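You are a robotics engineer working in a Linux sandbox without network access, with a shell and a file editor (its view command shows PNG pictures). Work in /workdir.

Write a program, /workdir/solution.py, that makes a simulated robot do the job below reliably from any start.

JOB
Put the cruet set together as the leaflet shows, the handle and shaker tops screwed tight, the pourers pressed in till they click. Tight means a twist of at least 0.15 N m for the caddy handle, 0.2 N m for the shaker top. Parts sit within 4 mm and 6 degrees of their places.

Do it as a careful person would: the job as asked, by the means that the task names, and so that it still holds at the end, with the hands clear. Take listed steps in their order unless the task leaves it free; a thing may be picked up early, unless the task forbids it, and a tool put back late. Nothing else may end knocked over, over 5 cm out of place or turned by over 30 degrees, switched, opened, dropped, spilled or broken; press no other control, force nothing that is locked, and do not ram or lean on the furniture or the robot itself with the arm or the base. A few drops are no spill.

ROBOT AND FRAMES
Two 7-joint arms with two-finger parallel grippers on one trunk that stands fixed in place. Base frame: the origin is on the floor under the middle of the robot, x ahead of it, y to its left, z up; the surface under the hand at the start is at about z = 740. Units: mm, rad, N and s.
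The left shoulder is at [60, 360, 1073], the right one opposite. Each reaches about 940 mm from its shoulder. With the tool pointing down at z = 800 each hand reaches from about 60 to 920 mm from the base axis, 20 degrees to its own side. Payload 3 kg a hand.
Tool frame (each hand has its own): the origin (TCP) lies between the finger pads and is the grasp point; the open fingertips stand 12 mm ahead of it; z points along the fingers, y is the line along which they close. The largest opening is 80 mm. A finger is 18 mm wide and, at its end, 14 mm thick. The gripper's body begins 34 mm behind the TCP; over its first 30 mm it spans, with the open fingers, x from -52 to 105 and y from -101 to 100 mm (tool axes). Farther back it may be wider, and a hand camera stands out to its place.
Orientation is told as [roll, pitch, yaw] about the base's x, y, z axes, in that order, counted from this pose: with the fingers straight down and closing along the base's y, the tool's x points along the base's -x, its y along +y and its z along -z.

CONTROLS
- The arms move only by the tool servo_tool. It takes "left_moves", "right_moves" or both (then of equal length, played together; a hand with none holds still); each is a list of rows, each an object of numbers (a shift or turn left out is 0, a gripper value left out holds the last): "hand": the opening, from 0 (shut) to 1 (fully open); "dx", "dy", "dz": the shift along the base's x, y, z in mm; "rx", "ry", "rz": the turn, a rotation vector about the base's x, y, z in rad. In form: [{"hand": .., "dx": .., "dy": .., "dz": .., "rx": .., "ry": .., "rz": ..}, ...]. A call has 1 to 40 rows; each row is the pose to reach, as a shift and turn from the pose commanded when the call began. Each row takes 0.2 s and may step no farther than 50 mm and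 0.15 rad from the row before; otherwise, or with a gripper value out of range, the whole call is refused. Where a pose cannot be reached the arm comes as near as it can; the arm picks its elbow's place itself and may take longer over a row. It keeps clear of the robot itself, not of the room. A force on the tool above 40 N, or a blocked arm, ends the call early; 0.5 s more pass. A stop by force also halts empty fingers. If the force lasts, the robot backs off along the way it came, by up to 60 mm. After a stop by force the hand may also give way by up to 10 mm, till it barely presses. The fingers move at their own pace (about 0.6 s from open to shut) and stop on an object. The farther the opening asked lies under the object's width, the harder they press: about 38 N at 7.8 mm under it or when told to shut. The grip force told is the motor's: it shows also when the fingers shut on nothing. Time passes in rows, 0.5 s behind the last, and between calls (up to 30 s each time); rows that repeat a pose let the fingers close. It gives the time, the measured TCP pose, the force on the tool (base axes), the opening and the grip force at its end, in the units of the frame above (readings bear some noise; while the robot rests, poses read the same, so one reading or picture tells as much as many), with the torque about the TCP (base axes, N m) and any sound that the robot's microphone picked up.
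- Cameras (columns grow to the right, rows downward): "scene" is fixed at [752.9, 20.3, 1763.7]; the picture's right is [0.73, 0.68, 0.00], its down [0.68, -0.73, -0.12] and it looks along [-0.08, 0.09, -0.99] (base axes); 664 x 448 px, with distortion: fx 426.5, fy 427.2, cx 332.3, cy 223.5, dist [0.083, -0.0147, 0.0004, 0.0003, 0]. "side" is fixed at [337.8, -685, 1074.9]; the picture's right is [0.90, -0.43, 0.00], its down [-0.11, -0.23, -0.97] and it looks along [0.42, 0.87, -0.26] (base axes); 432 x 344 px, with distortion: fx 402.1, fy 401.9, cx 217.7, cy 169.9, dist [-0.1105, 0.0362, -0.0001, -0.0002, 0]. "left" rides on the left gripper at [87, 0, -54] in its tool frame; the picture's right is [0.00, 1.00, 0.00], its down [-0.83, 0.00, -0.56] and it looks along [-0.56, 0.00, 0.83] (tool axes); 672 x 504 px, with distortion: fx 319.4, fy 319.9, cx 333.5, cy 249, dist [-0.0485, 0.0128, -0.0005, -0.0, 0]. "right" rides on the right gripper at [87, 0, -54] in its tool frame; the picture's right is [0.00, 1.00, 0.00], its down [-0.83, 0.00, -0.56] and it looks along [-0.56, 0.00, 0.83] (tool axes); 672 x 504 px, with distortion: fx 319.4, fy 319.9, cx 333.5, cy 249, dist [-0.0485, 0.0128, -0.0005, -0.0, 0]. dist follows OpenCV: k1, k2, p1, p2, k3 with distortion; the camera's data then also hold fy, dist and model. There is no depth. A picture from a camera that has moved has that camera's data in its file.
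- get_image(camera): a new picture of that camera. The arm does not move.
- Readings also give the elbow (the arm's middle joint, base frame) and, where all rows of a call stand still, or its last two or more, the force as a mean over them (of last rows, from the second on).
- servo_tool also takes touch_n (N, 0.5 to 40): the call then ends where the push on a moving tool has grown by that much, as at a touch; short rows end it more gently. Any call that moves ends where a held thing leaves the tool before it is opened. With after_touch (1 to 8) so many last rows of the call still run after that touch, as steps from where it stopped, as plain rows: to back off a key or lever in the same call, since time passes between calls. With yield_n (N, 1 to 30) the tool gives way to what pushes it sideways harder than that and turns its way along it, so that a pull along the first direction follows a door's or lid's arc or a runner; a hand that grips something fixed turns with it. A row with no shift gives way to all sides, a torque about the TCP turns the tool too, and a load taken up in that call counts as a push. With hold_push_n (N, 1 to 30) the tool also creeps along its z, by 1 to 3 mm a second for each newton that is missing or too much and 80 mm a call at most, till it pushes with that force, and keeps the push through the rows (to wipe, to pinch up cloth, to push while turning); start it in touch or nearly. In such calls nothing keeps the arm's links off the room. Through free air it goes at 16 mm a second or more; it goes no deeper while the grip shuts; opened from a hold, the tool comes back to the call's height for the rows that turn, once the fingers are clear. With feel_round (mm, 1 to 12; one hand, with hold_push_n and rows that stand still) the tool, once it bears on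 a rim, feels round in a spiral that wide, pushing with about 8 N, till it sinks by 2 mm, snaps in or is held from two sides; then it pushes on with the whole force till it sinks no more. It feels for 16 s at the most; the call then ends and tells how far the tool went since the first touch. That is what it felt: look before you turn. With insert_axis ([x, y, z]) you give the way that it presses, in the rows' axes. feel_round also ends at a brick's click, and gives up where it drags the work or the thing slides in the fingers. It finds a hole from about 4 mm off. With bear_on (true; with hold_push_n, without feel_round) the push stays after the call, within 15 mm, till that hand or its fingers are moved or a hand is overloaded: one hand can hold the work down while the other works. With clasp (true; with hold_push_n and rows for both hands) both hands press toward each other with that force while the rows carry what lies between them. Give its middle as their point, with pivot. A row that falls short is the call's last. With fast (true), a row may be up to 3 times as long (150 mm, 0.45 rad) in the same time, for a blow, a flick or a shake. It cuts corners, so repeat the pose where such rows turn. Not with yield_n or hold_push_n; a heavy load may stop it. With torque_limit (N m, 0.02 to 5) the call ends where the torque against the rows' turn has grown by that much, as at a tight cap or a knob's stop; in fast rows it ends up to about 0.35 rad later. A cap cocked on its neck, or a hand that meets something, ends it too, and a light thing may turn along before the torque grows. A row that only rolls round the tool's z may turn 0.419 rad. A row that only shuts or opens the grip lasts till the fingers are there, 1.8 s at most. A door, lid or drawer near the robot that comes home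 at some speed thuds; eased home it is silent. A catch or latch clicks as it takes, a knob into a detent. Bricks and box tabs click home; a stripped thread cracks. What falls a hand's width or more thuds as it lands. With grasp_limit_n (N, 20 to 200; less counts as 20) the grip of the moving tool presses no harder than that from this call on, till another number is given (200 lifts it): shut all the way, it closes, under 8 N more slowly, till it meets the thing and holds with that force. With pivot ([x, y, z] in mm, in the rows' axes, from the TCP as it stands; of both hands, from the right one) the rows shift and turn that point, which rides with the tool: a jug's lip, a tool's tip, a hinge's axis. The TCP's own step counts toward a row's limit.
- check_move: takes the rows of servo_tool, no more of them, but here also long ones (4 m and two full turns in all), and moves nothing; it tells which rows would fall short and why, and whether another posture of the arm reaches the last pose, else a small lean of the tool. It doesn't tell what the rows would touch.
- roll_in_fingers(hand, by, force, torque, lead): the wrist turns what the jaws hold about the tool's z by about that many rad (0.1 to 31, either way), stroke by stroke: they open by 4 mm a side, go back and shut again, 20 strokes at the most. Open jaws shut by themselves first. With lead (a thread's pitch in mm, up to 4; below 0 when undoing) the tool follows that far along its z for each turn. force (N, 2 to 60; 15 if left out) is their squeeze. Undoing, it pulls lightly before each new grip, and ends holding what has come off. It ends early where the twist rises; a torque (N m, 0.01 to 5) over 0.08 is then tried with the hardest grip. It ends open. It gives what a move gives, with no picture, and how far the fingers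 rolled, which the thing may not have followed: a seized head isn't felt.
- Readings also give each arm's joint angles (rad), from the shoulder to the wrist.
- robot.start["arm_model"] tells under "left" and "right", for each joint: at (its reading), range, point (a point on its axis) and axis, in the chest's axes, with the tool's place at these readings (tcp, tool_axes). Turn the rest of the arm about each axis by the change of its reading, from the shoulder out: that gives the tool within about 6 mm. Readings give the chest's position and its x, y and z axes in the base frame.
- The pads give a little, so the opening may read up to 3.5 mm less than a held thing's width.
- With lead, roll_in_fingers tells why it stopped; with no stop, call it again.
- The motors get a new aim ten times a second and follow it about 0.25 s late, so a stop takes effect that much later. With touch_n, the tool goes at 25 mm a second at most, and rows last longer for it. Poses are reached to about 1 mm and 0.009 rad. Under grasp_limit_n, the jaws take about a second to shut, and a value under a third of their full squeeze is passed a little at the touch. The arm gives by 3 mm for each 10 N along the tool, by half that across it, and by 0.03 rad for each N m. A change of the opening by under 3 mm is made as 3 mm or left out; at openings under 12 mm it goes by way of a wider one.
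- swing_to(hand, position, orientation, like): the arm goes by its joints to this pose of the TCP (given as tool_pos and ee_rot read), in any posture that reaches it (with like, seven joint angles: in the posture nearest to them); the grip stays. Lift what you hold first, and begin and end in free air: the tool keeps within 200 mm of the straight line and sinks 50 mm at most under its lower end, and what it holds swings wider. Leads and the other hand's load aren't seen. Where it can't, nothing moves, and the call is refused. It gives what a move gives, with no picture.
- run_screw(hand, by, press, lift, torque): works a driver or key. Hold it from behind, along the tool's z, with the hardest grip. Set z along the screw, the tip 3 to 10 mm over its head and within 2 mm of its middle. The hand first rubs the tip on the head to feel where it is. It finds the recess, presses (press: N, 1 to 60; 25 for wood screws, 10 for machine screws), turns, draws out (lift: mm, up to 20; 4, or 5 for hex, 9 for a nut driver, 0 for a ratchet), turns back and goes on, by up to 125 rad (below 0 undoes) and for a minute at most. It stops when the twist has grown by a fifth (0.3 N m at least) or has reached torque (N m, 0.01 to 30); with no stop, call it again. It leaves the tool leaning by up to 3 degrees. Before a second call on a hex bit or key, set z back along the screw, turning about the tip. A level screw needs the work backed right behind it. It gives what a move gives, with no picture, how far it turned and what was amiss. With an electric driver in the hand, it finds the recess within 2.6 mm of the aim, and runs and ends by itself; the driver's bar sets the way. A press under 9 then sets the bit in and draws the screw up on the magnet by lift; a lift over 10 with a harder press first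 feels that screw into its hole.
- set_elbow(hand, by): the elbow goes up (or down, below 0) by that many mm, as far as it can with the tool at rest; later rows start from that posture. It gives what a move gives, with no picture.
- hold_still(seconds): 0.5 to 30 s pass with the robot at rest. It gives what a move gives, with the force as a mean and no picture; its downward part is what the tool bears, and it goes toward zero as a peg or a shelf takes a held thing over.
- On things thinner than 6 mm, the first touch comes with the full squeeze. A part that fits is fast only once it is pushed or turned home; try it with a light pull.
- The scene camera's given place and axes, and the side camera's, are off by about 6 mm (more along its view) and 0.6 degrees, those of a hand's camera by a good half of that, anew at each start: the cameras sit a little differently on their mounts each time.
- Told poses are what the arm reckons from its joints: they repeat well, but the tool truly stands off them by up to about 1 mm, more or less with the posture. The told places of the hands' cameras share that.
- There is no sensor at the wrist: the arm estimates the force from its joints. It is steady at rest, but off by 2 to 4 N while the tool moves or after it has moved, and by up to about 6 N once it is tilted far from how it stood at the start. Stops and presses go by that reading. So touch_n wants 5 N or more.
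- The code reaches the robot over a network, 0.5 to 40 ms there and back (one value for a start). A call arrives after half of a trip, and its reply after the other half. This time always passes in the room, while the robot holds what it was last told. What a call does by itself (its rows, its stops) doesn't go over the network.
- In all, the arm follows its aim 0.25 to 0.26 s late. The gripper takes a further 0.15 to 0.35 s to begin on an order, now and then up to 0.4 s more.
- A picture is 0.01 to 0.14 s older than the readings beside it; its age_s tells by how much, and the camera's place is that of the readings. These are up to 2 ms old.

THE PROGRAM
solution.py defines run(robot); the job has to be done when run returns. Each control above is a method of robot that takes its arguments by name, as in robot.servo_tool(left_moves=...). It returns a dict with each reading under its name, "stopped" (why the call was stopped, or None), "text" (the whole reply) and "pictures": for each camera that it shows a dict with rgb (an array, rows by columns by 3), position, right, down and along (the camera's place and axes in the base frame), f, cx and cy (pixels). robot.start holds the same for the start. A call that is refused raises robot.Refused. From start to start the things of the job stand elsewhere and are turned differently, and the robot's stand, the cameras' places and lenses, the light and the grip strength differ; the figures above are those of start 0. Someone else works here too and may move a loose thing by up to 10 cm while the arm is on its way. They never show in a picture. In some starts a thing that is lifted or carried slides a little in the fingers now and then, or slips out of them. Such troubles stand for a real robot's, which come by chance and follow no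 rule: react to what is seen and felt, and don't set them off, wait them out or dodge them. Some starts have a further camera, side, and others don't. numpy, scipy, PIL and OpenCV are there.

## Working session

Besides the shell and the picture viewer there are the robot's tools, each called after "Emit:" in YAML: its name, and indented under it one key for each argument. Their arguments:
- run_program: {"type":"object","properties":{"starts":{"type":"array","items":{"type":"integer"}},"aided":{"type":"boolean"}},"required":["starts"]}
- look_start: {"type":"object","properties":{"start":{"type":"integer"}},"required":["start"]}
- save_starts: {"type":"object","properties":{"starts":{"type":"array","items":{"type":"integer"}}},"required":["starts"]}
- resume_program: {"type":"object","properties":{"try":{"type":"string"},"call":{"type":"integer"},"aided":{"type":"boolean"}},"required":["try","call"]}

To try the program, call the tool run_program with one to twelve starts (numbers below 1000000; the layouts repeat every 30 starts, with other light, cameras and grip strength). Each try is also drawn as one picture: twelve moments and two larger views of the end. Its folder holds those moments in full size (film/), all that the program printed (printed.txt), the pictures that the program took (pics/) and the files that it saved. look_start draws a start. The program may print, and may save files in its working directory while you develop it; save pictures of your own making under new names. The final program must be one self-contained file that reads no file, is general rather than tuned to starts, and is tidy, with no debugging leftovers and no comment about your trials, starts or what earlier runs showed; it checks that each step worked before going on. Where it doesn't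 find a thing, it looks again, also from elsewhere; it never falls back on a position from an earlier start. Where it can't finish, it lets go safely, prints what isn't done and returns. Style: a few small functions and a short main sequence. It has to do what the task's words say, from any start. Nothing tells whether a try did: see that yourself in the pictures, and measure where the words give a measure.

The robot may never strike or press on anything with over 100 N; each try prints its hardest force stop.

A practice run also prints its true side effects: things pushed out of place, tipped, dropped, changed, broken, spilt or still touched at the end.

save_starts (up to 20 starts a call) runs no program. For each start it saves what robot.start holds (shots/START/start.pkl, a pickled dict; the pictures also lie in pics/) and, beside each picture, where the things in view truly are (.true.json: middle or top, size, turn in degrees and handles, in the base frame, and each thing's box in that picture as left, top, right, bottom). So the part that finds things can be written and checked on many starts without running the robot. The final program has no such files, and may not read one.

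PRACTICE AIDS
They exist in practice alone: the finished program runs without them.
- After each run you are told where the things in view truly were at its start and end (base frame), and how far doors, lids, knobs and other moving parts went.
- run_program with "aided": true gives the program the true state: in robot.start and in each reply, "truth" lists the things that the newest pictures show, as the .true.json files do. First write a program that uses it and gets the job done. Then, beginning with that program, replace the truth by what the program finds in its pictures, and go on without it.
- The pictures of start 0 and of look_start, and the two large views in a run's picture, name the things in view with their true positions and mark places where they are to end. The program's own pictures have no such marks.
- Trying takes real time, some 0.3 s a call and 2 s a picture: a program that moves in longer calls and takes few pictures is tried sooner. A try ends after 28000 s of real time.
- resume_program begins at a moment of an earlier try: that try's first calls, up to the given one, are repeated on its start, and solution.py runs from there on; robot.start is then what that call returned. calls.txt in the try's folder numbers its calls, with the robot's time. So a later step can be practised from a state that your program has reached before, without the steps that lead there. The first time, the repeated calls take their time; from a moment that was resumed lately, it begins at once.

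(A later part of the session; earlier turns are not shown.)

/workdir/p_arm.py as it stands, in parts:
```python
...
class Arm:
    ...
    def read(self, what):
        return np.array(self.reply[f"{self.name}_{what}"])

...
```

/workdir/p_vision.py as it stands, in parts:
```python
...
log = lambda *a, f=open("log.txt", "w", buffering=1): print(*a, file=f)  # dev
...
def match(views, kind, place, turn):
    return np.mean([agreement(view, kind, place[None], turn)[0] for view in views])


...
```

```bash
cd /workdir; grep -v "pic \|search" runs/021_start16/log.txt | sed -n '/===== handle/,$p' | cut -c1-300 | head -110
```

```text
===== handle 199.8
 caddy 0.81 [492.87  53.78 789.94] [  0.07  -0.62 -45.09]
     T gallery plate err [-0.13 -0.22  0.  ] true [493.0, 54.0, 794.0] yaw -45.0 tilt 0
     T handle err [0.15 0.18 0.  ] true [826.0, 210.0, 804.0] yaw 99.0 tilt 0
 sighted handle 6 0.61 [826.21 209.57 745.  ] [0. 0. 1.]
 sighted pourer of the oil bottle 6 0.48 [814.81 286.07 747.  ] [0. 0. 1.]
     T handle err [ 0.21 -0.43  0.  ] true [826.0, 210.0, 804.0] yaw 99.0 tilt 0
   measure handle 0.66 [826.33 209.82 745.  ] [0.12 0.25 0.  ] [0. 0. 0.]
     T handle err [ 0.33 -0.18  0.  ] true [826.0, 210.0, 804.0] yaw 99.0 tilt 0
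   measure handle 0.68 [826.39 209.9  745.  ] [0.06 0.08 0.  ] [0. 0. 0.]
     T handle err [ 0.39 -0.1   0.  ] true [826.0, 210.0, 804.0] yaw 99.0 tilt 0
   measure handle 0.68 [826.3 209.9 745. ] [-0.09 -0.01  0.  ] [0. 0. 0.]
     T handle err [ 0.3 -0.1  0. ] true [826.0, 210.0, 804.0] yaw 99.0 tilt 0
 grasp handle 222.8 [825.9  209.6  851.2    0.    -0.06   0.  ] 28.6 43.0
 carry handle 222.8 [874 874 874 874 874 874 874 874 874 874 874 874 911 911 911 921] [492.84  53.39   0.     0.01  -0.06   1.5 ]
DROP handle [653.2  128.8  874.4   -0.    -0.06   1.2 ]
TROUBLE the handle slipped in the fingers
===== handle 244.9
 caddy 0.82 [492.89  53.71 789.71] [  0.17  -0.57 -45.07]
   seat handle 0.02 [0.71 0.74 6.69] [  0.44  -0.07 -45.07] False False
     T gallery plate err [-0.11 -0.29  0.  ] true [493.0, 54.0, 794.0] yaw -45.0 tilt 0
     T handle err [-49.46 -17.77  96.1 ] true [703.0, 146.0, 758.0] yaw 138.0 tilt 83
 sighted handle 130 0.59 [659.97 105.09 751.92] [0.73 0.68 0.1 ]
     T handle err [-0.25 -0.74  0.04] true [703.0, 146.0, 758.0] yaw 138.0 tilt 83
   measure handle 0.61 [659.79 104.91 751.42] [-0.18 -0.18 -0.51] [-0.68  0.62  0.6 ]
     T handle err [-0.79 -0.41 -1.41] true [703.0, 146.0, 758.0] yaw 138.0 tilt 83
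   measure handle 0.56 [659.97 105.   750.94] [ 0.18  0.09 -0.48] [ 1.4  -1.91  0.04]
     T handle err [-0.85 -0.45  0.51] true [703.0, 146.0, 758.0] yaw 138.0 tilt 83
   measure handle 0.58 [659.82 105.13 751.05] [-0.16  0.12  0.11] [-0.73 -0.52 -0.13]
     T handle err [-0.98 -0.32  0.49] true [703.0, 146.0, 758.0] yaw 138.0 tilt 83
 grasp handle 280.5 [736.4  177.5  761.6    0.01   0.01   0.75] 28.3 43.1
 carry handle 280.5 [789 789 789 789 789 789 789 789 789 789 789 789 789] [493.2  330.36   0.     0.01   0.01   1.38]
   stop 303.2 [493.8  330.5  760.5    0.01   0.01   1.38] [-1.4  1.3  0.9] stopped in row 17 (left hand): the force on the tool changed by as much as was asked; the commanded pose now lies on the row's line, as far along as the tool got []
 sighted handle 70 0.6 [467.1  230.5  750.78] [0.16 0.99 0.03]
     T handle err [ 0.29 -0.25 -0.42] true [476.0, 289.0, 753.0] yaw 172.0 tilt 87
   measure handle 0.59 [468.27 230.38 750.46] [ 1.17 -0.12 -0.32] [-0.28  0.04  0.32]
     T handle err [ 1.14 -0.31 -1.03] true [476.0, 289.0, 753.0] yaw 172.0 tilt 87
   measure handle 0.66 [467.53 230.69 750.13] [-0.74  0.31 -0.33] [ 1.19 -0.1   0.23]
     T handle err [ 0.16 -0.01 -0.13] true [476.0, 289.0, 753.0] yaw 172.0 tilt 87
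   measure handle 0.64 [467.5  230.62 750.35] [-0.04 -0.06  0.22] [-0.1  -0.51 -0.06]
     T handle err [ 0.17 -0.08  0.07] true [476.0, 289.0, 753.0] yaw 172.0 tilt 87
 grasp handle 331.6 [484.2  334.9  758.    -0.     0.7    1.41] 27.7 42.9
 carry handle 331.6 [786 812 835 854 867 874 874] [484.24 281.57   0.     0.01  -0.83   1.39]
TROUBLE row 1 steps farther than a row can; nothing moved
 carry handle 340.2 [864] [488.62 306.78   0.     0.01  -0.26   1.4 ]
===== handle 345.3
 caddy 0.8 [492.7   53.63 789.99] [  0.16  -0.66 -45.07]
   seat handle 0.03 [1.3  0.02 6.57] [  0.85  -1.14 -45.07] False False
     T gallery plate err [-0.3  -0.37  0.  ] true [493.0, 54.0, 794.0] yaw -45.0 tilt 0
     T handle err [  1.51 -45.6   79.6 ] true [482.0, 330.0, 753.0] yaw 169.0 tilt 87
 sighted handle 130 0.59 [472.62 271.4  751.42] [0.18 0.98 0.  ]
     T handle err [ 1.03 -0.52 -1.51] true [482.0, 330.0, 753.0] yaw 169.0 tilt 87
   measure handle 0.62 [472.89 271.12 750.48] [ 0.27 -0.28 -0.94] [-0.47  0.09  1.2 ]
     T handle err [ 0.08 -0.6  -2.94] true [482.0, 330.0, 753.0] yaw 169.0 tilt 87
   measure handle 0.55 [472.92 271.22 751.49] [0.03 0.09 1.  ] [ 1.88 -0.16 -0.03]
     T handle err [ 0.15 -0.53  0.  ] true [482.0, 330.0, 753.0] yaw 169.0 tilt 87
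   measure handle 0.6 [472.7  271.26 750.83] [-0.22  0.04 -0.66] [ 0.88 -0.81 -0.04]
     T handle err [-0.05 -0.52  0.38] true [482.0, 330.0, 753.0] yaw 169.0 tilt 87
 grasp handle 380.6 [491.3  375.4  752.3    0.     0.     1.39] 28.3 42.8
 carry handle 380.6 [780 780 780] [494.07 330.19   0.     0.     0.     1.37]
 sighted handle 70 0.6 [471.52 226.23 751.59] [ 0.23  0.97 -0.01]
     T handle err [ 0.89 -0.31 -1.71] true [484.0, 284.0, 753.0] yaw 167.0 tilt 87
   measure handle 0.63 [472.84 226.24 751.27] [ 1.32  0.02 -0.32] [ 0.01 -0.02  1.52]
     T handle err [ 0.67  0.04 -2.01] true [484.0, 284.0, 753.0] yaw 167.0 tilt 87
   measure handle 0.65 [472.57 226.55 750.24] [-0.26  0.31 -1.03] [ 2.82 -0.72  0.31]
     T handle err [ 0.09  0.36 -0.05] true [484.0, 284.0, 753.0] yaw 167.0 tilt 87
   measure handle 0.65 [472.57 226.46 750.14] [-0.01 -0.09 -0.1 ] [ 0.35 -0.14 -0.04]
     T handle err [0.11 0.24 0.23] true [484.0, 284.0, 753.0] yaw 167.0 tilt 87
 grasp handle 416.4 [497.1  330.5  755.3   -0.01   0.7    1.34] 28.3 42.7
 carry handle 416.4 [784 810 833 852 866 874 875] [487.16 284.34   0.     0.04  -0.81   1.36]
TROUBLE row 1 steps farther than a row can; nothing moved
 carry handle 428.2 [866] [491.82 307.29   0.     0.03  -0.3    1.35]
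===== handle 433.1
 caddy 0.8 [492.83  53.74 789.74] [  0.07  -0.59 -45.12]
   seat handle 0.04 [2.01 1.04 5.14] [  1.15  -0.87 -45.12] False False
     T gallery plate err [-0.17 -0.26  0.  ] true [493.0, 54.0, 794.0] yaw -45.0 tilt 0
     T handle err [ -7.1  -41.83  81.15] true [491.0, 326.0, 753.0] yaw 165.0 tilt 87
 sighted handle 130 0.58 [477.12 268.73 751.51] [0.25 0.97 0.  ]
     T handle err [ 0.58 -0.07 -1.2 ] true [491.0, 326.0, 753.0] yaw 165.0 tilt 87
   measure handle 0.61 [477.18 268.46 750.52] [ 0.07 -0.27 -0.99] [-0.68  0.15  1.04]
     T handle err [-0.39 -0.09 -2.91] true [491.0, 326.0, 753.0] yaw 165.0 tilt 87
   measure handle 0.5 [477.05 268.41 751.52] [-0.14 -0.04  1.  ] [ 0.9  -0.11 -0.04]
     T handle err [-0.49 -0.15 -0.97] true [491.0, 326.0, 753.0] yaw 165.0 tilt 87
   stop 467.1 [502.4  372.1  752.6   -0.     0.     1.32] [-1.2  0.5  3.5] stopped in row 3 (left hand): the force on the tool passed its limit at 40 N (the readings are from after the stop); the commanded pose is now the measured one []
   measure handle 0.63 [477.08 268.63 750.75] [ 0.03  0.22 -0.77] [ 1.76 -1.18  0.01]
     T handle err [-0.5   0.03  0.3 ] true [491.0, 326.0, 753.0] yaw 165.0 tilt 87
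 grasp handle 469.3 [503.5  371.4  752.4    0.     0.     1.32] 28.3 42.9
 carry handle 469.3 [780 780 780] [493.92 330.56   0.     0.     0.     1.37]
 sighted handle 70 0.6 [473.55 226.27 751.23] [0.21 0.98 0.  ]
     T handle err [ 1.07 -0.08 -1.69] true [485.0, 284.0, 753.0] yaw 167.0 tilt 87
   measure handle 0.59 [475.24 226.32 751.11] [ 1.69  0.06 -0.12] [ 0.11 -0.06  1.69]
     T handle err [ 1.06  0.32 -1.69] true [485.0, 284.0, 753.0] yaw 167.0 tilt 87
   measure handle 0.66 [474.43 226.37 750.68] [-0.81  0.05 -0.43] [ 1.85 -0.6  -0.19]
     T handle err [ 0.43  0.3  -0.13] true [485.0, 284.0, 753.0] yaw 167.0 tilt 87
   measure handle 0.63 [474.26 226.26 750.15] [-0.18 -0.11 -0.53] [ 1.   -0.18 -0.03]
     T handle err [0.28 0.13 0.38] true [485.0, 284.0, 753.0] yaw 167.0 tilt 87
 grasp handle 505.5 [496.5  329.5  755.5    0.01   0.7    1.36] 28.3 43.0
 carry handle 505.5 [784 809 833 852 865 873 874] [486.52 284.45   0.     0.04  -0.82   1.38]
TROUBLE row 1 steps farther than a row can; nothing moved
 carry handle 514.1 [864] [490.94 308.     0.     0.03  -0.28   1.37]
===== handle 519.0
 caddy 0.8 [492.72  53.67 789.82] [  0.18  -0.64 -45.04]
   seat handle 0.03 [1.78 0.57 5.47] [  0.77  -1.42 -45.04] False False
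     T gallery plate err [-0.28 -0.33  0.  ] true [493.0, 54.0, 794.0] yaw -45.0 tilt 0
     T handle err [ -2.13 -36.13  80.69] true [486.0, 321.0, 753.0] yaw 170.0 tilt 87
 sighted handle 130 0.59 [476.8  262.17 751.2 ] [ 0.17  0.99 -0.  ]
     T handle err [ 0.74 -0.68 -1.82] true [486.0, 321.0, 753.0] yaw 170.0 tilt 87
   measure handle 0.61 [477.03 262.04 750.37] [ 0.24 -0.13 -0.83] [-0.36  0.04  1.36]
     T handle err [-0.41 -0.59 -3.01] true [486.0, 321.0, 753.0] yaw 170.0 tilt 87
   measure handle 0.55 [477.02 261.86 751.05] [-0.02 -0.17  0.68] [ 2.1  -0.23  0.03]
```

```bash
cd /workdir; sed -n '418,520p' runs/021_start15/log.txt | grep -v "search" | cut -c1-200
```

```text
===== top of the second jar 822.2
   pic 108 right 825.9
   pic 109 right 829.3
 caddy 0.59 [501.09  18.97 790.6 ] [ -0.37   0.38 -68.39]
   seat second jar 0.65 [ 1.45 -1.84  0.  ] [ -0.09  -1.87 -68.38] True True
     T second jar err [ 0.92 -1.97  0.  ] true [451.0, 41.0, 801.0] yaw -78.0 tilt 0
     T top of the second jar err [-0.36  0.1   0.  ] true [682.0, -312.0, 754.0] yaw 91.0 tilt 0
   pic 110 right 832.2
   pic 111 right 834.4
 sighted top of the second jar 6 0.75 [ 681.74 -311.73  745.  ] [0. 0. 1.]
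     T top of the second jar err [-0.26  0.27  0.  ] true [682.0, -312.0, 754.0] yaw 91.0 tilt 0
   pic 112 right 838.2
   measure top of the second jar 0.8 [ 681.54 -311.78  745.  ] [-0.19 -0.05  0.  ] [0. 0. 0.]
     T top of the second jar err [-0.46  0.22  0.  ] true [682.0, -312.0, 754.0] yaw 91.0 tilt 0
   pic 113 right 845.2
   measure top of the second jar 0.68 [ 682.34 -311.7   745.  ] [0.79 0.08 0.  ] [0. 0. 0.]
     T top of the second jar err [0.34 0.3  0.  ] true [682.0, -312.0, 754.0] yaw 91.0 tilt 0
   pic 114 right 847.3
   measure top of the second jar 0.72 [ 682.66 -311.59  745.  ] [0.32 0.11 0.  ] [0. 0. 0.]
     T top of the second jar err [0.66 0.41 0.  ] true [682.0, -312.0, 754.0] yaw 91.0 tilt 0
 grasp top of the second jar 849.0 [ 682.4 -311.5  759.7    0.     0.     0. ] 37.4 28.5
 carry top of the second jar 849.0 [783 783 783 783 783 783 783 783 783 783 783 783 783 797 816 819 783 783 875 875 875 875] [452.17  39.07   0.     0.     0.     3.31]
   pic 115 right 886.7
   measure top of the second jar 0.7 [452.88  39.28 861.32] [0.22 0.07 0.07] [-0.04  0.31  0.  ]
     T top of the second jar err [-1.14  0.32  0.32] true [454.0, 39.0, 870.0] yaw -71.0 tilt 1
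   slid [0.22 0.07 0.32]
   stop 891.3 [452.5  39.4 860.9  -0.    0.    3.3] [0.8 1.4 0.9] stopped in row 5 (right hand): the force on the tool changed by as much as was asked; the commanded pose now lies on the row's line, a
 set_down top of the second jar 891.3 True [0.57 0.47 7.52]
   pic 116 right 892.4
   measure top of the second jar 0.69 [452.45  39.47 849.73] [ 0.25 -0.03  0.56] [-0.19  0.85 -0.  ]
     T top of the second jar err [-0.39  0.46  0.73] true [453.0, 39.0, 858.0] yaw -71.0 tilt 1
   slid [ 0.25 -0.03  0.31]
   stop 896.7 [451.2   38.9  860.9    0.     0.03   3.3 ] [ 0.6 -1.5  1.2] stopped in row 5 (right hand): the force on the tool changed by as much as was asked; the commanded pose now lies on the row'
 set_down top of the second jar 896.7 True [-0.17 -0.04  7.84]
   pic 117 right 897.6
   measure top of the second jar 0.7 [451.91  38.9  848.99] [0.07 0.04 0.05] [-0.18  0.29 -0.  ]
     T top of the second jar err [-1.07 -0.01  0.99] true [453.0, 39.0, 857.0] yaw -71.0 tilt 1
   slid [0.07 0.04 0.05]
   stop 901.9 [452.4   39.3  860.9    0.     0.03   3.3 ] [-0.1  0.6  1.2] stopped in row 4 (right hand): the force on the tool changed by as much as was asked; the commanded pose now lies on the row'
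 set_down top of the second jar 901.9 True [1.1  0.4  7.89]
   pic 118 right 902.8
   measure top of the second jar 0.68 [452.99  38.53 849.48] [0.08 0.   0.09] [-0.12  0.25  0.  ]
     T top of the second jar err [0.05 0.55 1.48] true [453.0, 38.0, 857.0] yaw -71.0 tilt 0
   slid [0.08 0.   0.09]
   stop 907.2 [450.5   39.9  858.8   -0.     0.03   3.31] [ 0.8 -0.7  1.3] stopped in row 5 (right hand): the force on the tool changed by as much as was asked; the commanded pose now lies on the row'
 set_down top of the second jar 907.2 True [-0.64  1.08  5.89]
   pic 119 right 908.1
   measure top of the second jar 0.69 [451.47  40.23 849.91] [0.19 0.02 0.48] [-0.35  0.92  0.  ]
     T top of the second jar err [-0.39  0.26  0.91] true [452.0, 40.0, 858.0] yaw -71.0 tilt 2
   slid [0.19 0.02 0.23]
   stop 912.4 [450.5   38.6  860.6   -0.01   0.05   3.31] [ 1.4 -1.   0.6] stopped in row 4 (right hand): the force on the tool changed by as much as was asked; the commanded pose now lies on the row'
 set_down top of the second jar 912.4 True [-0.2  -0.11  7.94]
TROUBLE the top of the second jar does not go into its place
 carry top of the second jar 912.4 [867 867 866 845 819 819 817 782 782 782 782 782] [ 487.75 -215.67    0.     -0.01    0.05    3.31]
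   stop 936.9 [ 488.   -216.1   755.3    -0.01    0.05    3.31] [-0.4 -0.4  2.1] stopped in row 16 (right hand): the force on the tool changed by as much as was asked; the commanded pose now lies on t
===== top of the second jar 939.5
   pic 120 right 948.6
   pic 121 right 952.1
 caddy 0.61 [501.22  19.43 790.93] [ -0.24  -0.25 -68.52]
   seat top of the second jar 0.35 [ 0.37 -0.87  2.11] [  0.33   0.02 -68.52] False False
   seat second jar 0.65 [-0.04 -0.49  0.  ] [  0.12  -0.3  -68.52] True True
     T second jar err [-0.39 -0.04  0.  ] true [451.0, 41.0, 801.0] yaw -78.0 tilt 0
     T top of the second jar err [ 0.09  1.49 27.83] true [489.0, -217.0, 749.0] yaw -70.0 tilt 0
   pic 122 right 954.5
   pic 123 right 956.8
 sighted top of the second jar 130 0.82 [ 489.67 -216.41  740.  ] [0. 0. 1.]
     T top of the second jar err [0.67 0.59 0.  ] true [489.0, -217.0, 749.0] yaw -70.0 tilt 0
   pic 124 right 976.8
   measure top of the second jar 0.81 [ 489.3  -215.82  740.  ] [-0.38  0.59  0.  ] [0. 0. 0.]
     T top of the second jar err [0.3  1.18 0.  ] true [489.0, -217.0, 749.0] yaw -70.0 tilt 0
   pic 125 right 984.0
   measure top of the second jar 0.65 [ 489.46 -215.97  740.  ] [ 0.16 -0.15  0.  ] [0. 0. 0.]
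     T top of the second jar err [0.46 1.03 0.  ] true [489.0, -217.0, 749.0] yaw -70.0 tilt 0
   pic 126 right 986.0
   measure top of the second jar 0.67 [ 489.6  -216.03  740.  ] [ 0.14 -0.06  0.  ] [0. 0. 0.]
     T top of the second jar err [0.6  0.97 0.  ] true [489.0, -217.0, 749.0] yaw -70.0 tilt 0
 grasp top of the second jar 987.8 [ 489.8 -216.4  755.1    0.     0.     0. ] 36.7 29.3
 carry top of the second jar 987.8 [783 783 783 783 783 783 783 783 783 783 796 806 819 783 870 875 875 875 868] [450.4   40.93   0.     0.     0.     3.29]
   pic 127 right 1015.4
   measure top of the second jar 0.68 [450.73  41.97 860.68] [0.21 0.   0.23] [-0.06  0.23  0.  ]
     T top of the second jar err [-1.24 -0.04  0.68] true [452.0, 42.0, 869.0] yaw 118.0 tilt 0
   slid [0.21 0.   0.48]
   stop 1020.8 [450.8   40.7  854.2    0.01   0.01   3.29] [ 1.  -1.1  0.7] stopped in row 9 (right hand): the force on the tool changed by as much as was asked; the commanded pose now lies on the row
 set_down top of the second jar 1020.8 True [ 0.72 -0.31  0.58]
   stroke 1023.8 9 1.09 0.35 [450.8   41.5  853.6   -0.     0.01   2.19] [1.7 1.5 9.8] [ 0.18 -0.01  0.02]
   pic 128 right 1028.1
   measure top of the second jar 0.72 [451.09  40.25 839.7 ] [ 0.79 -0.15  0.12] [0. 0. 0.]
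     T top of the second jar err [0.05 0.31 1.7 ] true [451.0, 40.0, 847.0] yaw 55.0 tilt 0
   stroke 1033.2 9 1.11 0.35 [450.8   41.1  849.9   -0.    -0.     2.19] [ 1.9 -0.8  9.8] [ 0.24 -0.07 -0.04]
   pic 129 right 1037.5
   measure top of the second jar 0.72 [450.44  40.64 839.18] [-0.26 -0.36 -0.52] [0. 0. 0.]
     T top of the second jar err [-0.6   0.7   1.18] true [451.0, 40.0, 847.0] yaw -8.0 tilt 0
   stroke 1043.0 9 1.1 0.35 [451.    40.8  850.1   -0.     0.     2.19] [-0.5 -0.3  7. ] [ 0.04 -0.04  0.05]
   pic 130 right 1047.3
```

```bash
cd /workdir; grep -h "set_down" runs/021_start*/log.txt | awk '{$1="";print}' | sed 's/ [0-9.]* \(True\|False\)/ \1/' | sort | cut -c1-100 | awk -F'[' '{print $1 "[" $2}' | head -130
```

```text
 base True [ 0.09 -0.28 -0.27]
 base True [ 0.27 -0.07 -0.02]
 base True [ 0.28 0.57 -0.21]
 base True [ 0.37 -0.13 0.16]
 base True [-0.09 -0.64 -0.46]
 base True [-0.16 0.17 0.65]
 base True [-0.24 -0.17 -0.34]
 base True [-0.24 -0.5 -0.44]
 base True [-0.32 0.14 0.35]
 base True [-0.54 -0.6 -0.01]
 base True [0.05 0.23 0.19]
 base True [0.66 0. 0.25]
 first jar True [ 0. -0.68 0.17]
 first jar True [ 0.06 -0.42 1.48]
 first jar True [ 0.1 -0.4 0.3]
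 first jar True [ 0.26 -0.14 -0.42]
 first jar True [ 0.6 -0.02 -0.4 ]
 first jar True [-0.23 0.48 0.21]
 first jar True [0.14 0.25 0.59]
 first jar True [0.49 0.56 0.34]
 first jar True [0.59 0.12 0.11]
 first jar True [0.98 0.6 0.51]
 gallery plate True [ 0.05 -0.16 0.93]
 gallery plate True [ 0.06 -0.17 0.66]
 gallery plate True [ 0.08 -0.4 0.79]
 gallery plate True [ 0.19 -0.25 2.71]
 gallery plate True [ 0.29 -0.59 0.83]
 gallery plate True [ 0.43 -0.17 0.99]
 gallery plate True [ 0.56 -0.43 1.02]
 gallery plate True [-0.3 -0.38 0.92]
 gallery plate True [-0.49 0.27 0.87]
 gallery plate True [0.19 0.09 0.87]
 gallery plate True [0.5 0.23 1.14]
 handle True [ 0.08 -0.34 0.48]
 handle True [ 0.24 -0.31 0.19]
 handle True [ 0.95 -0.37 0.87]
 handle True [-0.03 -0.04 0.53]
 handle True [-0.81 -0.12 0.45]
 handle True [-0.91 0.48 0.48]
 handle True [0.11 0.11 0.85]
 handle True [0.11 0.72 0.53]
 handle True [0.25 0.47 0.36]
 handle True [0.34 0.41 0.17]
 oil bottle True [ 0.17 -0.76 0.28]
 oil bottle True [ 0.18 -0.18 0.31]
 oil bottle True [ 0.43 -0.44 0.25]
 oil bottle True [ 0.51 0.29 -0.21]
 oil bottle True [-0.13 -0.06 0.53]
 oil bottle True [-0.29 -0.39 -0.64]
 oil bottle True [0.96 0.73 0.38]
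 pourer of the oil bottle True [ 0.16 -0.17 0.45]
 pourer of the oil bottle True [ 0.3 -0.19 0.13]
 pourer of the oil bottle True [ 0.31 0.27 -0.15]
 pourer of the oil bottle True [ 0.37 -0.06 0.24]
 pourer of the oil bottle True [ 0.37 -0.35 0.65]
 pourer of the oil bottle True [ 0.66 -0.12 0.21]
 pourer of the oil bottle True [ 0.72 -0.15 0.03]
 pourer of the vinegar bottle True [ 0.13 -1.02 0.35]
 pourer of the vinegar bottle True [ 0.56 -0.32 0.46]
 pourer of the vinegar bottle True [ 0.84 -0.72 0.39]
 pourer of the vinegar bottle True [ 0.9 -0.21 0.06]
 pourer of the vinegar bottle True [-0.15 -0.29 0.54]
 pourer of the vinegar bottle True [0.23 0.18 0.13]
 pourer of the vinegar bottle True [0.5 0.73 0.01]
 second jar True [ 0.42 -0.1 0.38]
 second jar True [ 0.81 0.28 -0.99]
 second jar True [ 0.89 0.21 -0.01]
 second jar True [ 1.07 -0.14 0.89]
 second jar True [-0.03 0.12 0.58]
 second jar True [-0.1 0.77 -0.99]
 second jar True [-0.62 0.43 0.47]
 second jar True [0.02 0.56 0.7 ]
 second jar True [0.48 0.78 0.5 ]
 second jar True [0.85 0.37 0.86]
 top of the first jar True [ 0.09 0.33 -0.24]
 top of the first jar True [ 0.46 -0.24 0.18]
 top of the first jar True [-0.13 0.14 0.35]
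 top of the first jar True [-0.31 0.55 0.04]
 top of the first jar True [-0.55 0.32 -0.31]
 top of the first jar True [0.16 0.28 0.42]
 top of the first jar True [0.5 0.86 0.12]
 top of the first jar True [0.57 0.34 0.13]
 top of the first jar True [0.76 0.46 0.39]
 top of the first jar True [0.9 0.07 0.51]
 top of the second jar True [ 0.48 0.19 -0.46]
 top of the second jar True [ 0.72 -0.31 0.58]
 top of the second jar True [ 1.41 0.18 -0.27]
 top of the second jar True [-0.17 -0.04 7.84]
 top of the second jar True [-0.2 -0.11 7.94]
 top of the second jar True [-0.64 1.08 5.89]
 top of the second jar True [0.07 0.44 0.23]
 top of the second jar True [0.37 0.43 0.13]
 top of the second jar True [0.46 0.2 0.33]
 top of the second jar True [0.57 0.47 7.52]
 top of the second jar True [0.64 0.22 0.32]
 top of the second jar True [1.1 0.4 7.89]
 vinegar bottle True [ 0.21 0.74 -0.46]
 vinegar bottle True [ 0.61 -0.29 -0.16]
 vinegar bottle True [ 0.94 -0.51 0.49]
 vinegar bottle True [-0.12 0.57 0.03]
 vinegar bottle True [0.42 1.29 0.59]
 vinegar bottle True [0.86 0.57 0. ]
 vinegar bottle True [1.21 0.25 0.1 ]
```

```bash
cd /workdir; grep -n "stop \|TROUBLE\|grasp\|carry\|miss" runs/021_start16/log.txt | cut -c1-230 | tail -50; cat runs/021_start16/printed.txt | tail -20
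```

```text
317: carry handle 505.5 [784 809 833 852 865 873 874] [486.52 284.45   0.     0.04  -0.82   1.38]
318:TROUBLE row 1 steps farther than a row can; nothing moved
319: carry handle 514.1 [864] [490.94 308.     0.     0.03  -0.28   1.37]
347:   stop 554.7 [495.  366.8 752.5   0.    0.    1.4] [-0.5  0.1  0.7] stopped in row 1 (left hand): the force on the tool passed its limit at 40 N (the readings are from after the stop); the commanded pose is now the measured o
348: grasp handle 554.7 [495.  366.8 752.5   0.    0.    1.4] 33.3 0.0
349:TROUBLE the fingers missed the handle
374:   stop 590.2 [496.2  366.3  752.6   -0.    -0.     1.39] [-1.8  1.1  2. ] stopped in row 3 (left hand): the force on the tool changed by as much as was asked; the commanded pose now lies on the row's line, as far along as the
378: grasp handle 592.9 [497.   365.8  752.4    0.     0.     1.38] 28.3 42.7
379: carry handle 592.9 [780 780 780] [494.39 329.73   0.     0.     0.     1.37]
399: grasp handle 628.5 [495.5  330.6  755.2    0.     0.7    1.34] 28.6 43.2
400: carry handle 628.5 [784 809 833 852 866 873 874] [486.56 284.32   0.     0.04  -0.82   1.36]
401:TROUBLE row 1 steps farther than a row can; nothing moved
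402: carry handle 637.0 [864] [491.26 307.85   0.     0.03  -0.28   1.36]
430:   stop 677.7 [497.9  371.6  752.5    0.     0.     1.38] [ 0.   1.2 -0.6] stopped in row 1 (left hand): the force on the tool passed its limit at 40 N (the readings are from after the stop); the commanded pose is now the meas
431: grasp handle 677.7 [497.9  371.6  752.5    0.     0.     1.38] 37.8 0.0
432:TROUBLE the fingers missed the handle
457:   stop 713.1 [499.9  370.3  752.4   -0.     0.     1.36] [-0.6 -0.1  1.8] stopped in row 3 (left hand): the force on the tool changed by as much as was asked; the commanded pose now lies on the row's line, as far along as the
461: grasp handle 715.7 [500.1  370.4  752.4   -0.     0.     1.36] 28.3 43.0
462: carry handle 715.7 [780 780 780] [494.49 330.12   0.    -0.     0.     1.37]
482: grasp handle 752.3 [495.6  329.5  755.1    0.     0.7    1.35] 28.6 43.4
483: carry handle 752.3 [785 810 833 852 866 873 874] [486.93 284.35   0.     0.04  -0.81   1.36]
484:TROUBLE row 1 steps farther than a row can; nothing moved
485: carry handle 760.9 [865] [491.19 307.89   0.     0.02  -0.27   1.37]
513:   stop 800.2 [499.7  368.1  752.5    0.     0.     1.38] [-1.1  0.4 -0.4] stopped in row 1 (left hand): the force on the tool passed its limit at 40 N (the readings are from after the stop); the commanded pose is now the meas
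514: grasp handle 800.2 [499.7  368.1  752.5    0.     0.     1.38] 44.2 0.0
515:TROUBLE the fingers missed the handle
540:   stop 834.8 [499.9  367.9  752.4    0.    -0.01   1.33] [-0.6  0.6 -0.7] stopped in row 3 (left hand): the force on the tool passed its limit at 54 N (the readings are from after the stop); the commanded pose is now the meas
544: grasp handle 837.0 [499.7  368.2  752.7   -0.     0.     1.33] 28.3 43.2
545: carry handle 837.0 [780 780 780] [494.51 330.33   0.    -0.     0.     1.37]
562:   stop 871.1 [496.7  329.3  755.3    0.     0.69   1.34] [1.4 0.4 3.2] stopped in row 3 (left hand): the force on the tool changed by as much as was asked; the commanded pose now lies on the row's line, as far along as the to
566:   stop 872.4 [496.9  329.2  755.3    0.     0.7    1.34] [0.4 0.2 2.3] stopped in row 2 (left hand): the force on the tool changed by as much as was asked; the commanded pose now lies on the row's line, as far along as the to
567: grasp handle 873.7 [496.9  329.2  755.3    0.     0.7    1.34] 28.6 42.9
568: carry handle 873.7 [786 811 834 852 866 874 875] [487.18 286.24   0.     0.04  -0.78   1.37]
569:TROUBLE row 1 steps farther than a row can; nothing moved
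570: carry handle 883.1 [867] [491.46 307.51   0.     0.03  -0.3    1.36]
595:   stop 921.3 [498.   368.7  752.2   -0.    -0.     1.35] [-0.4  1.2  1.7] stopped in row 3 (left hand): the force on the tool changed by as much as was asked; the commanded pose now lies on the row's line, as far along as the
599: grasp handle 923.5 [499.5  368.6  752.3    0.     0.     1.35] 28.3 42.5
600: carry handle 923.5 [780 780 780] [494.48 330.76   0.     0.     0.     1.37]
620: grasp handle 959.0 [495.9  329.6  755.4    0.     0.7    1.35] 28.3 42.5
621: carry handle 959.0 [784 810 833 852 866 873 874] [486.33 284.38   0.     0.04  -0.81   1.38]
622:TROUBLE row 1 steps farther than a row can; nothing moved
623: carry handle 967.5 [864] [490.6  308.05   0.     0.02  -0.28   1.37]
651: grasp handle 1009.7 [500.9  376.1  752.6   -0.     0.     1.38] 28.0 43.0
652: carry handle 1009.7 [780 780 780] [494.52 331.28   0.    -0.    -0.     1.37]
669:   stop 1044.7 [495.4  330.3  755.1    0.     0.7    1.35] [2.8 1.1 3.1] stopped in row 3 (left hand): the force on the tool changed by as much as was asked; the commanded pose now lies on the row's line, as far along as the t
673:   stop 1045.9 [495.6  330.1  755.1    0.     0.7    1.35] [ 1.4 -0.2  3.3] stopped in row 2 (left hand): the force on the tool changed by as much as was asked; the commanded pose now lies on the row's line, as far along as th
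674: grasp handle 1047.5 [495.7  330.2  755.     0.     0.7    1.35] 28.6 43.4
675: carry handle 1047.5 [785 810 833 852 866 874 874] [487.19 284.36   0.     0.04  -0.81   1.37]
676:TROUBLE row 1 steps farther than a row can; nothing moved
677: carry handle 1056.2 [864] [491.61 308.26   0.     0.03  -0.27   1.36]
Trouble: the handle slipped in the fingers
Trouble: row 1 steps farther than a row can; nothing moved
Trouble: row 1 steps farther than a row can; nothing moved
Trouble: row 1 steps farther than a row can; nothing moved
Trouble: the fingers missed the handle
Trouble: row 1 steps farther than a row can; nothing moved
Trouble: the fingers missed the handle
Trouble: row 1 steps farther than a row can; nothing moved
Trouble: the fingers missed the handle
Trouble: row 1 steps farther than a row can; nothing moved
Trouble: row 1 steps farther than a row can; nothing moved
Trouble: row 1 steps farther than a row can; nothing moved
Not done: handle, first jar, second jar, top of the first jar, top of the second jar, oil bottle, vinegar bottle, pourer of the oil bottle, pourer of the vinegar bottle
```

```bash
cd /workdir; cat > t15.py <<'E'
import glob,re,numpy as np
from scipy.spatial.transform import Rotation as Rot
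R={}
for f in glob.glob('runs/021_start*/log.txt'):
    L=open(f).read().split('\n')
    for i,l in enumerate(L):
        m=re.match(r'\s+seat (.*?(?:jar|bottle)) (\S+) \[(.*?)\] \[(.*?)\] True',l)
        if m and not m.group(1).startswith(('top','pourer')):
            name=m.group(1);rv=np.radians(np.array(m.group(4).split(),float))
            for k in L[i+1:i+4]:
                t=re.match(r'\s+T '+name+r' err \[(.*?)\].*tilt (\d+)',k)
                if t:
                    e=np.array(t.group(1).split(),float);a=Rot.from_rotvec(rv).apply([0,0,1])
                    R.setdefault(name.split()[1],[]).append([*e[:2],*a[:2],int(t.group(2))])
for k,v in R.items():
    v=np.array(v);print(k,len(v),'true tilts',np.bincount(v[:,4].astype(int)))
    for h in (0,30,45,60,80,90,110,122):
        e=v[:,:2]+v[:,2:4]*h;print(h,e.mean(0).round(2),e.std(0).round(2),np.hypot(*e.T).max().round(2))
E
python3 t15.py
```

```text
jar 39 true tilts [39]
0 [ 0.03 -0.13] [0.77 0.69] 2.29
30 [ 0.04 -0.07] [0.66 0.61] 2.2
45 [ 0.05 -0.05] [0.62 0.6 ] 2.17
60 [ 0.05 -0.02] [0.6 0.6] 2.15
80 [0.06 0.01] [0.59 0.62] 2.14
90 [0.06 0.03] [0.6  0.64] 2.14
110 [0.07 0.07] [0.65 0.7 ] 2.14
122 [0.08 0.09] [0.69 0.75] 2.16
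bottle 28 true tilts [28]
0 [-0.31  0.04] [0.81 0.61] 2.53
30 [-0.28  0.07] [0.69 0.55] 2.16
45 [-0.26  0.09] [0.63 0.52] 1.98
60 [-0.25  0.11] [0.58 0.49] 1.8
80 [-0.23  0.14] [0.52 0.46] 1.57
90 [-0.22  0.15] [0.49 0.45] 1.46
110 [-0.19  0.18] [0.45 0.44] 1.24
122 [-0.18  0.2 ] [0.43 0.44] 1.16
```

```bash
cd /workdir; grep -B6 -A3 -m2 "miss \[" runs/021_start12/log.txt | cut -c1-420; echo; grep -c "miss \[" runs/021_start*/log.txt; grep -B3 -m3 "miss \[" runs/021_start18/log.txt | cut -c1-200;  grep -B3 -m3 "miss \[" runs/021_start19/log.txt | cut -c1-200
```

```text
   stop 792.8 [551.8  147.7  846.4    0.    -0.     0.42] [-2.7 -2.   3.5] stopped in row 7 (right hand): the torque grew by the amount asked; the commanded pose is now the measured one []
   stroke 792.8 25 0.24 0.3 [551.8  147.7  846.4    0.    -0.     0.42] [-2.7 -2.   3.5] [ 0.06 -0.09  0.  ]
   pic 104 right 795.1
   measure top of the first jar 0.75 [550.07 147.39 835.51] [-1.73 -0.31 -0.1 ] [0. 0. 0.]
     T top of the first jar err [1.05 0.37 0.51] true [549.0, 147.0, 844.0] yaw -99.0 tilt 0
   stroke 800.9 25 0.5 0.9 [551.7  147.8  846.    -0.    -0.     0.17] [-1.6 -3.  21.6] [-0.24  0.02  0.13]
   miss [550.5  147.5  847.4   -0.     0.01   0.66] [551.4  147.7  851.5    0.     0.     0.66] 8.8
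right_finger_force: 0.2
right_joint angles: [-1.592, -1.131, 2.086, 1.473, 1.03, 1.161, -0.353]
right_elbow: [137.9, -58.1, 1170.9]
--
     T top of the first jar err [ 0.29 -0.25  0.61] true [550.0, 148.0, 844.0] yaw -141.0 tilt 0
   stroke 846.0 25 0.49 0.9 [551.8  148.1  842.6    0.01  -0.     0.16] [-3.2 -2.7 21.3] [-0.15  0.14  0.3 ]
   pic 112 right 849.8
   measure top of the first jar 0.76 [550.32 147.62 835.63] [-1.08 -0.48  0.02] [0. 0. 0.]
     T top of the first jar err [ 0.32 -0.38  0.63] true [550.0, 148.0, 844.0] yaw -159.0 tilt 0
   stroke 855.2 25 0.49 0.9 [550.9  148.1  846.2    0.     0.     0.16] [-6.7 -5.4 25.8] [-0.14  0.07  0.17]
   miss [550.5  147.6  939.9    0.     0.     0.15] [551.1  147.9  945.03   0.     0.     0.15]  52.4
right_finger_force: 0.0
right_joint angles: [-1.539, -1.051, 1.948, 1.457, 0.991, 1.311, 0.173]
right_elbow: [127.0, -68.1, 1204.0]

runs/021_start1/log.txt:0
runs/021_start10/log.txt:0
runs/021_start12/log.txt:12
runs/021_start13/log.txt:0
runs/021_start15/log.txt:0
runs/021_start16/log.txt:0
runs/021_start17/log.txt:11
runs/021_start18/log.txt:11
runs/021_start19/log.txt:11
runs/021_start2/log.txt:0
runs/021_start8/log.txt:0
runs/021_start9/log.txt:0
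   measure top of the first jar 0.69 [453.62 164.97 836.26] [-1.28  0.07 -0.31] [0. 0. 0.]
     T top of the first jar err [ 1.62 -0.04  1.26] true [452.0, 165.0, 844.0] yaw -117.0 tilt 0
   stroke 855.0 25 0.49 0.9 [454.5 165.3 847.    0.    0.   -0.2] [-10.1  -6.9  24.5] [-0.05 -0.13  0.24]
   miss [454.2  164.5  941.    -0.     0.    -0.21] [454.3  165.2  945.05  -0.     0.    -0.21] h: 52.5
--
   measure top of the first jar 0.69 [454.33 164.54 836.39] [-1.17 -0.56  0.13] [0. 0. 0.]
     T top of the first jar err [ 1.33 -0.46  1.39] true [453.0, 165.0, 844.0] yaw -155.0 tilt 0
   stroke 897.2 25 0.49 0.9 [455.7  165.4  850.5   -0.    -0.01  -0.2 ] [-4.9 -2.  24.7] [-0.31  0.18  0.41]
   miss [454.3  164.7  846.7   -0.     0.01   0.28] [455.7  165.2  851.5    0.     0.     0.28] ght_finger_force: 0.1
--
   measure top of the first jar 0.69 [454.41 164.9  836.42] [-1.39 -0.6   0.26] [0. 0. 0.]
     T top of the first jar err [ 1.41 -1.1   1.42] true [453.0, 166.0, 844.0] yaw 178.0 tilt 0
   stroke 940.4 25 0.49 0.9 [455.7  165.6  850.8    0.    -0.    -0.21] [-3.7 -3.1 23.7] [-0.31  0.15  0.24]
   miss [454.7  165.3  846.8   -0.     0.01   0.29] [455.5  165.5  851.5    0.     0.     0.28] 49.4
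   measure top of the first jar 0.75 [601.17  61.27 835.91] [-1.33 -0.13  0.18] [0. 0. 0.]
     T top of the first jar err [0.19 0.28 0.91] true [601.0, 61.0, 844.0] yaw -102.0 tilt 0
   stroke 852.4 25 0.49 0.9 [602.7   61.4  846.1    0.    -0.    -0.11] [-2.2 -4.3 24.2] [-0.33  0.02  0.18]
   miss [600.5   61.5  846.5    0.     0.     0.38] [602.5   61.3  851.5    0.     0.     0.38] .3
--
   measure top of the first jar 0.77 [601.55  62.77 835.79] [-1.55  0.47  0.02] [0. 0. 0.]
     T top of the first jar err [-0.45 -0.23  0.79] true [602.0, 63.0, 844.0] yaw -170.0 tilt 0
   stroke 909.0 25 0.5 0.9 [602.3   63.9  848.9   -0.    -0.    -0.09] [-2.  -0.9 24.5] [-0.3   0.16  0.02]
   miss [601.3  62.4 940.1  -0.    0.   -0.1] [602.1   63.6  945.04   0.    -0.    -0.1 ] 52.8
--
   measure top of the first jar 0.81 [602.92  63.33 835.68] [-1.08 -0.27 -0.22] [0. 0. 0.]
     T top of the first jar err [-0.08  0.33  0.68] true [603.0, 63.0, 844.0] yaw 143.0 tilt 0
   stroke 953.9 25 0.49 0.9 [604.2   64.2  846.2    0.    -0.    -0.05] [-2.6 -1.3 24.9] [-0.25  0.13  0.05]
   miss [603.2   63.3  846.8   -0.    -0.     0.44] [604.2   64.   851.5    0.     0.     0.44] .3
```

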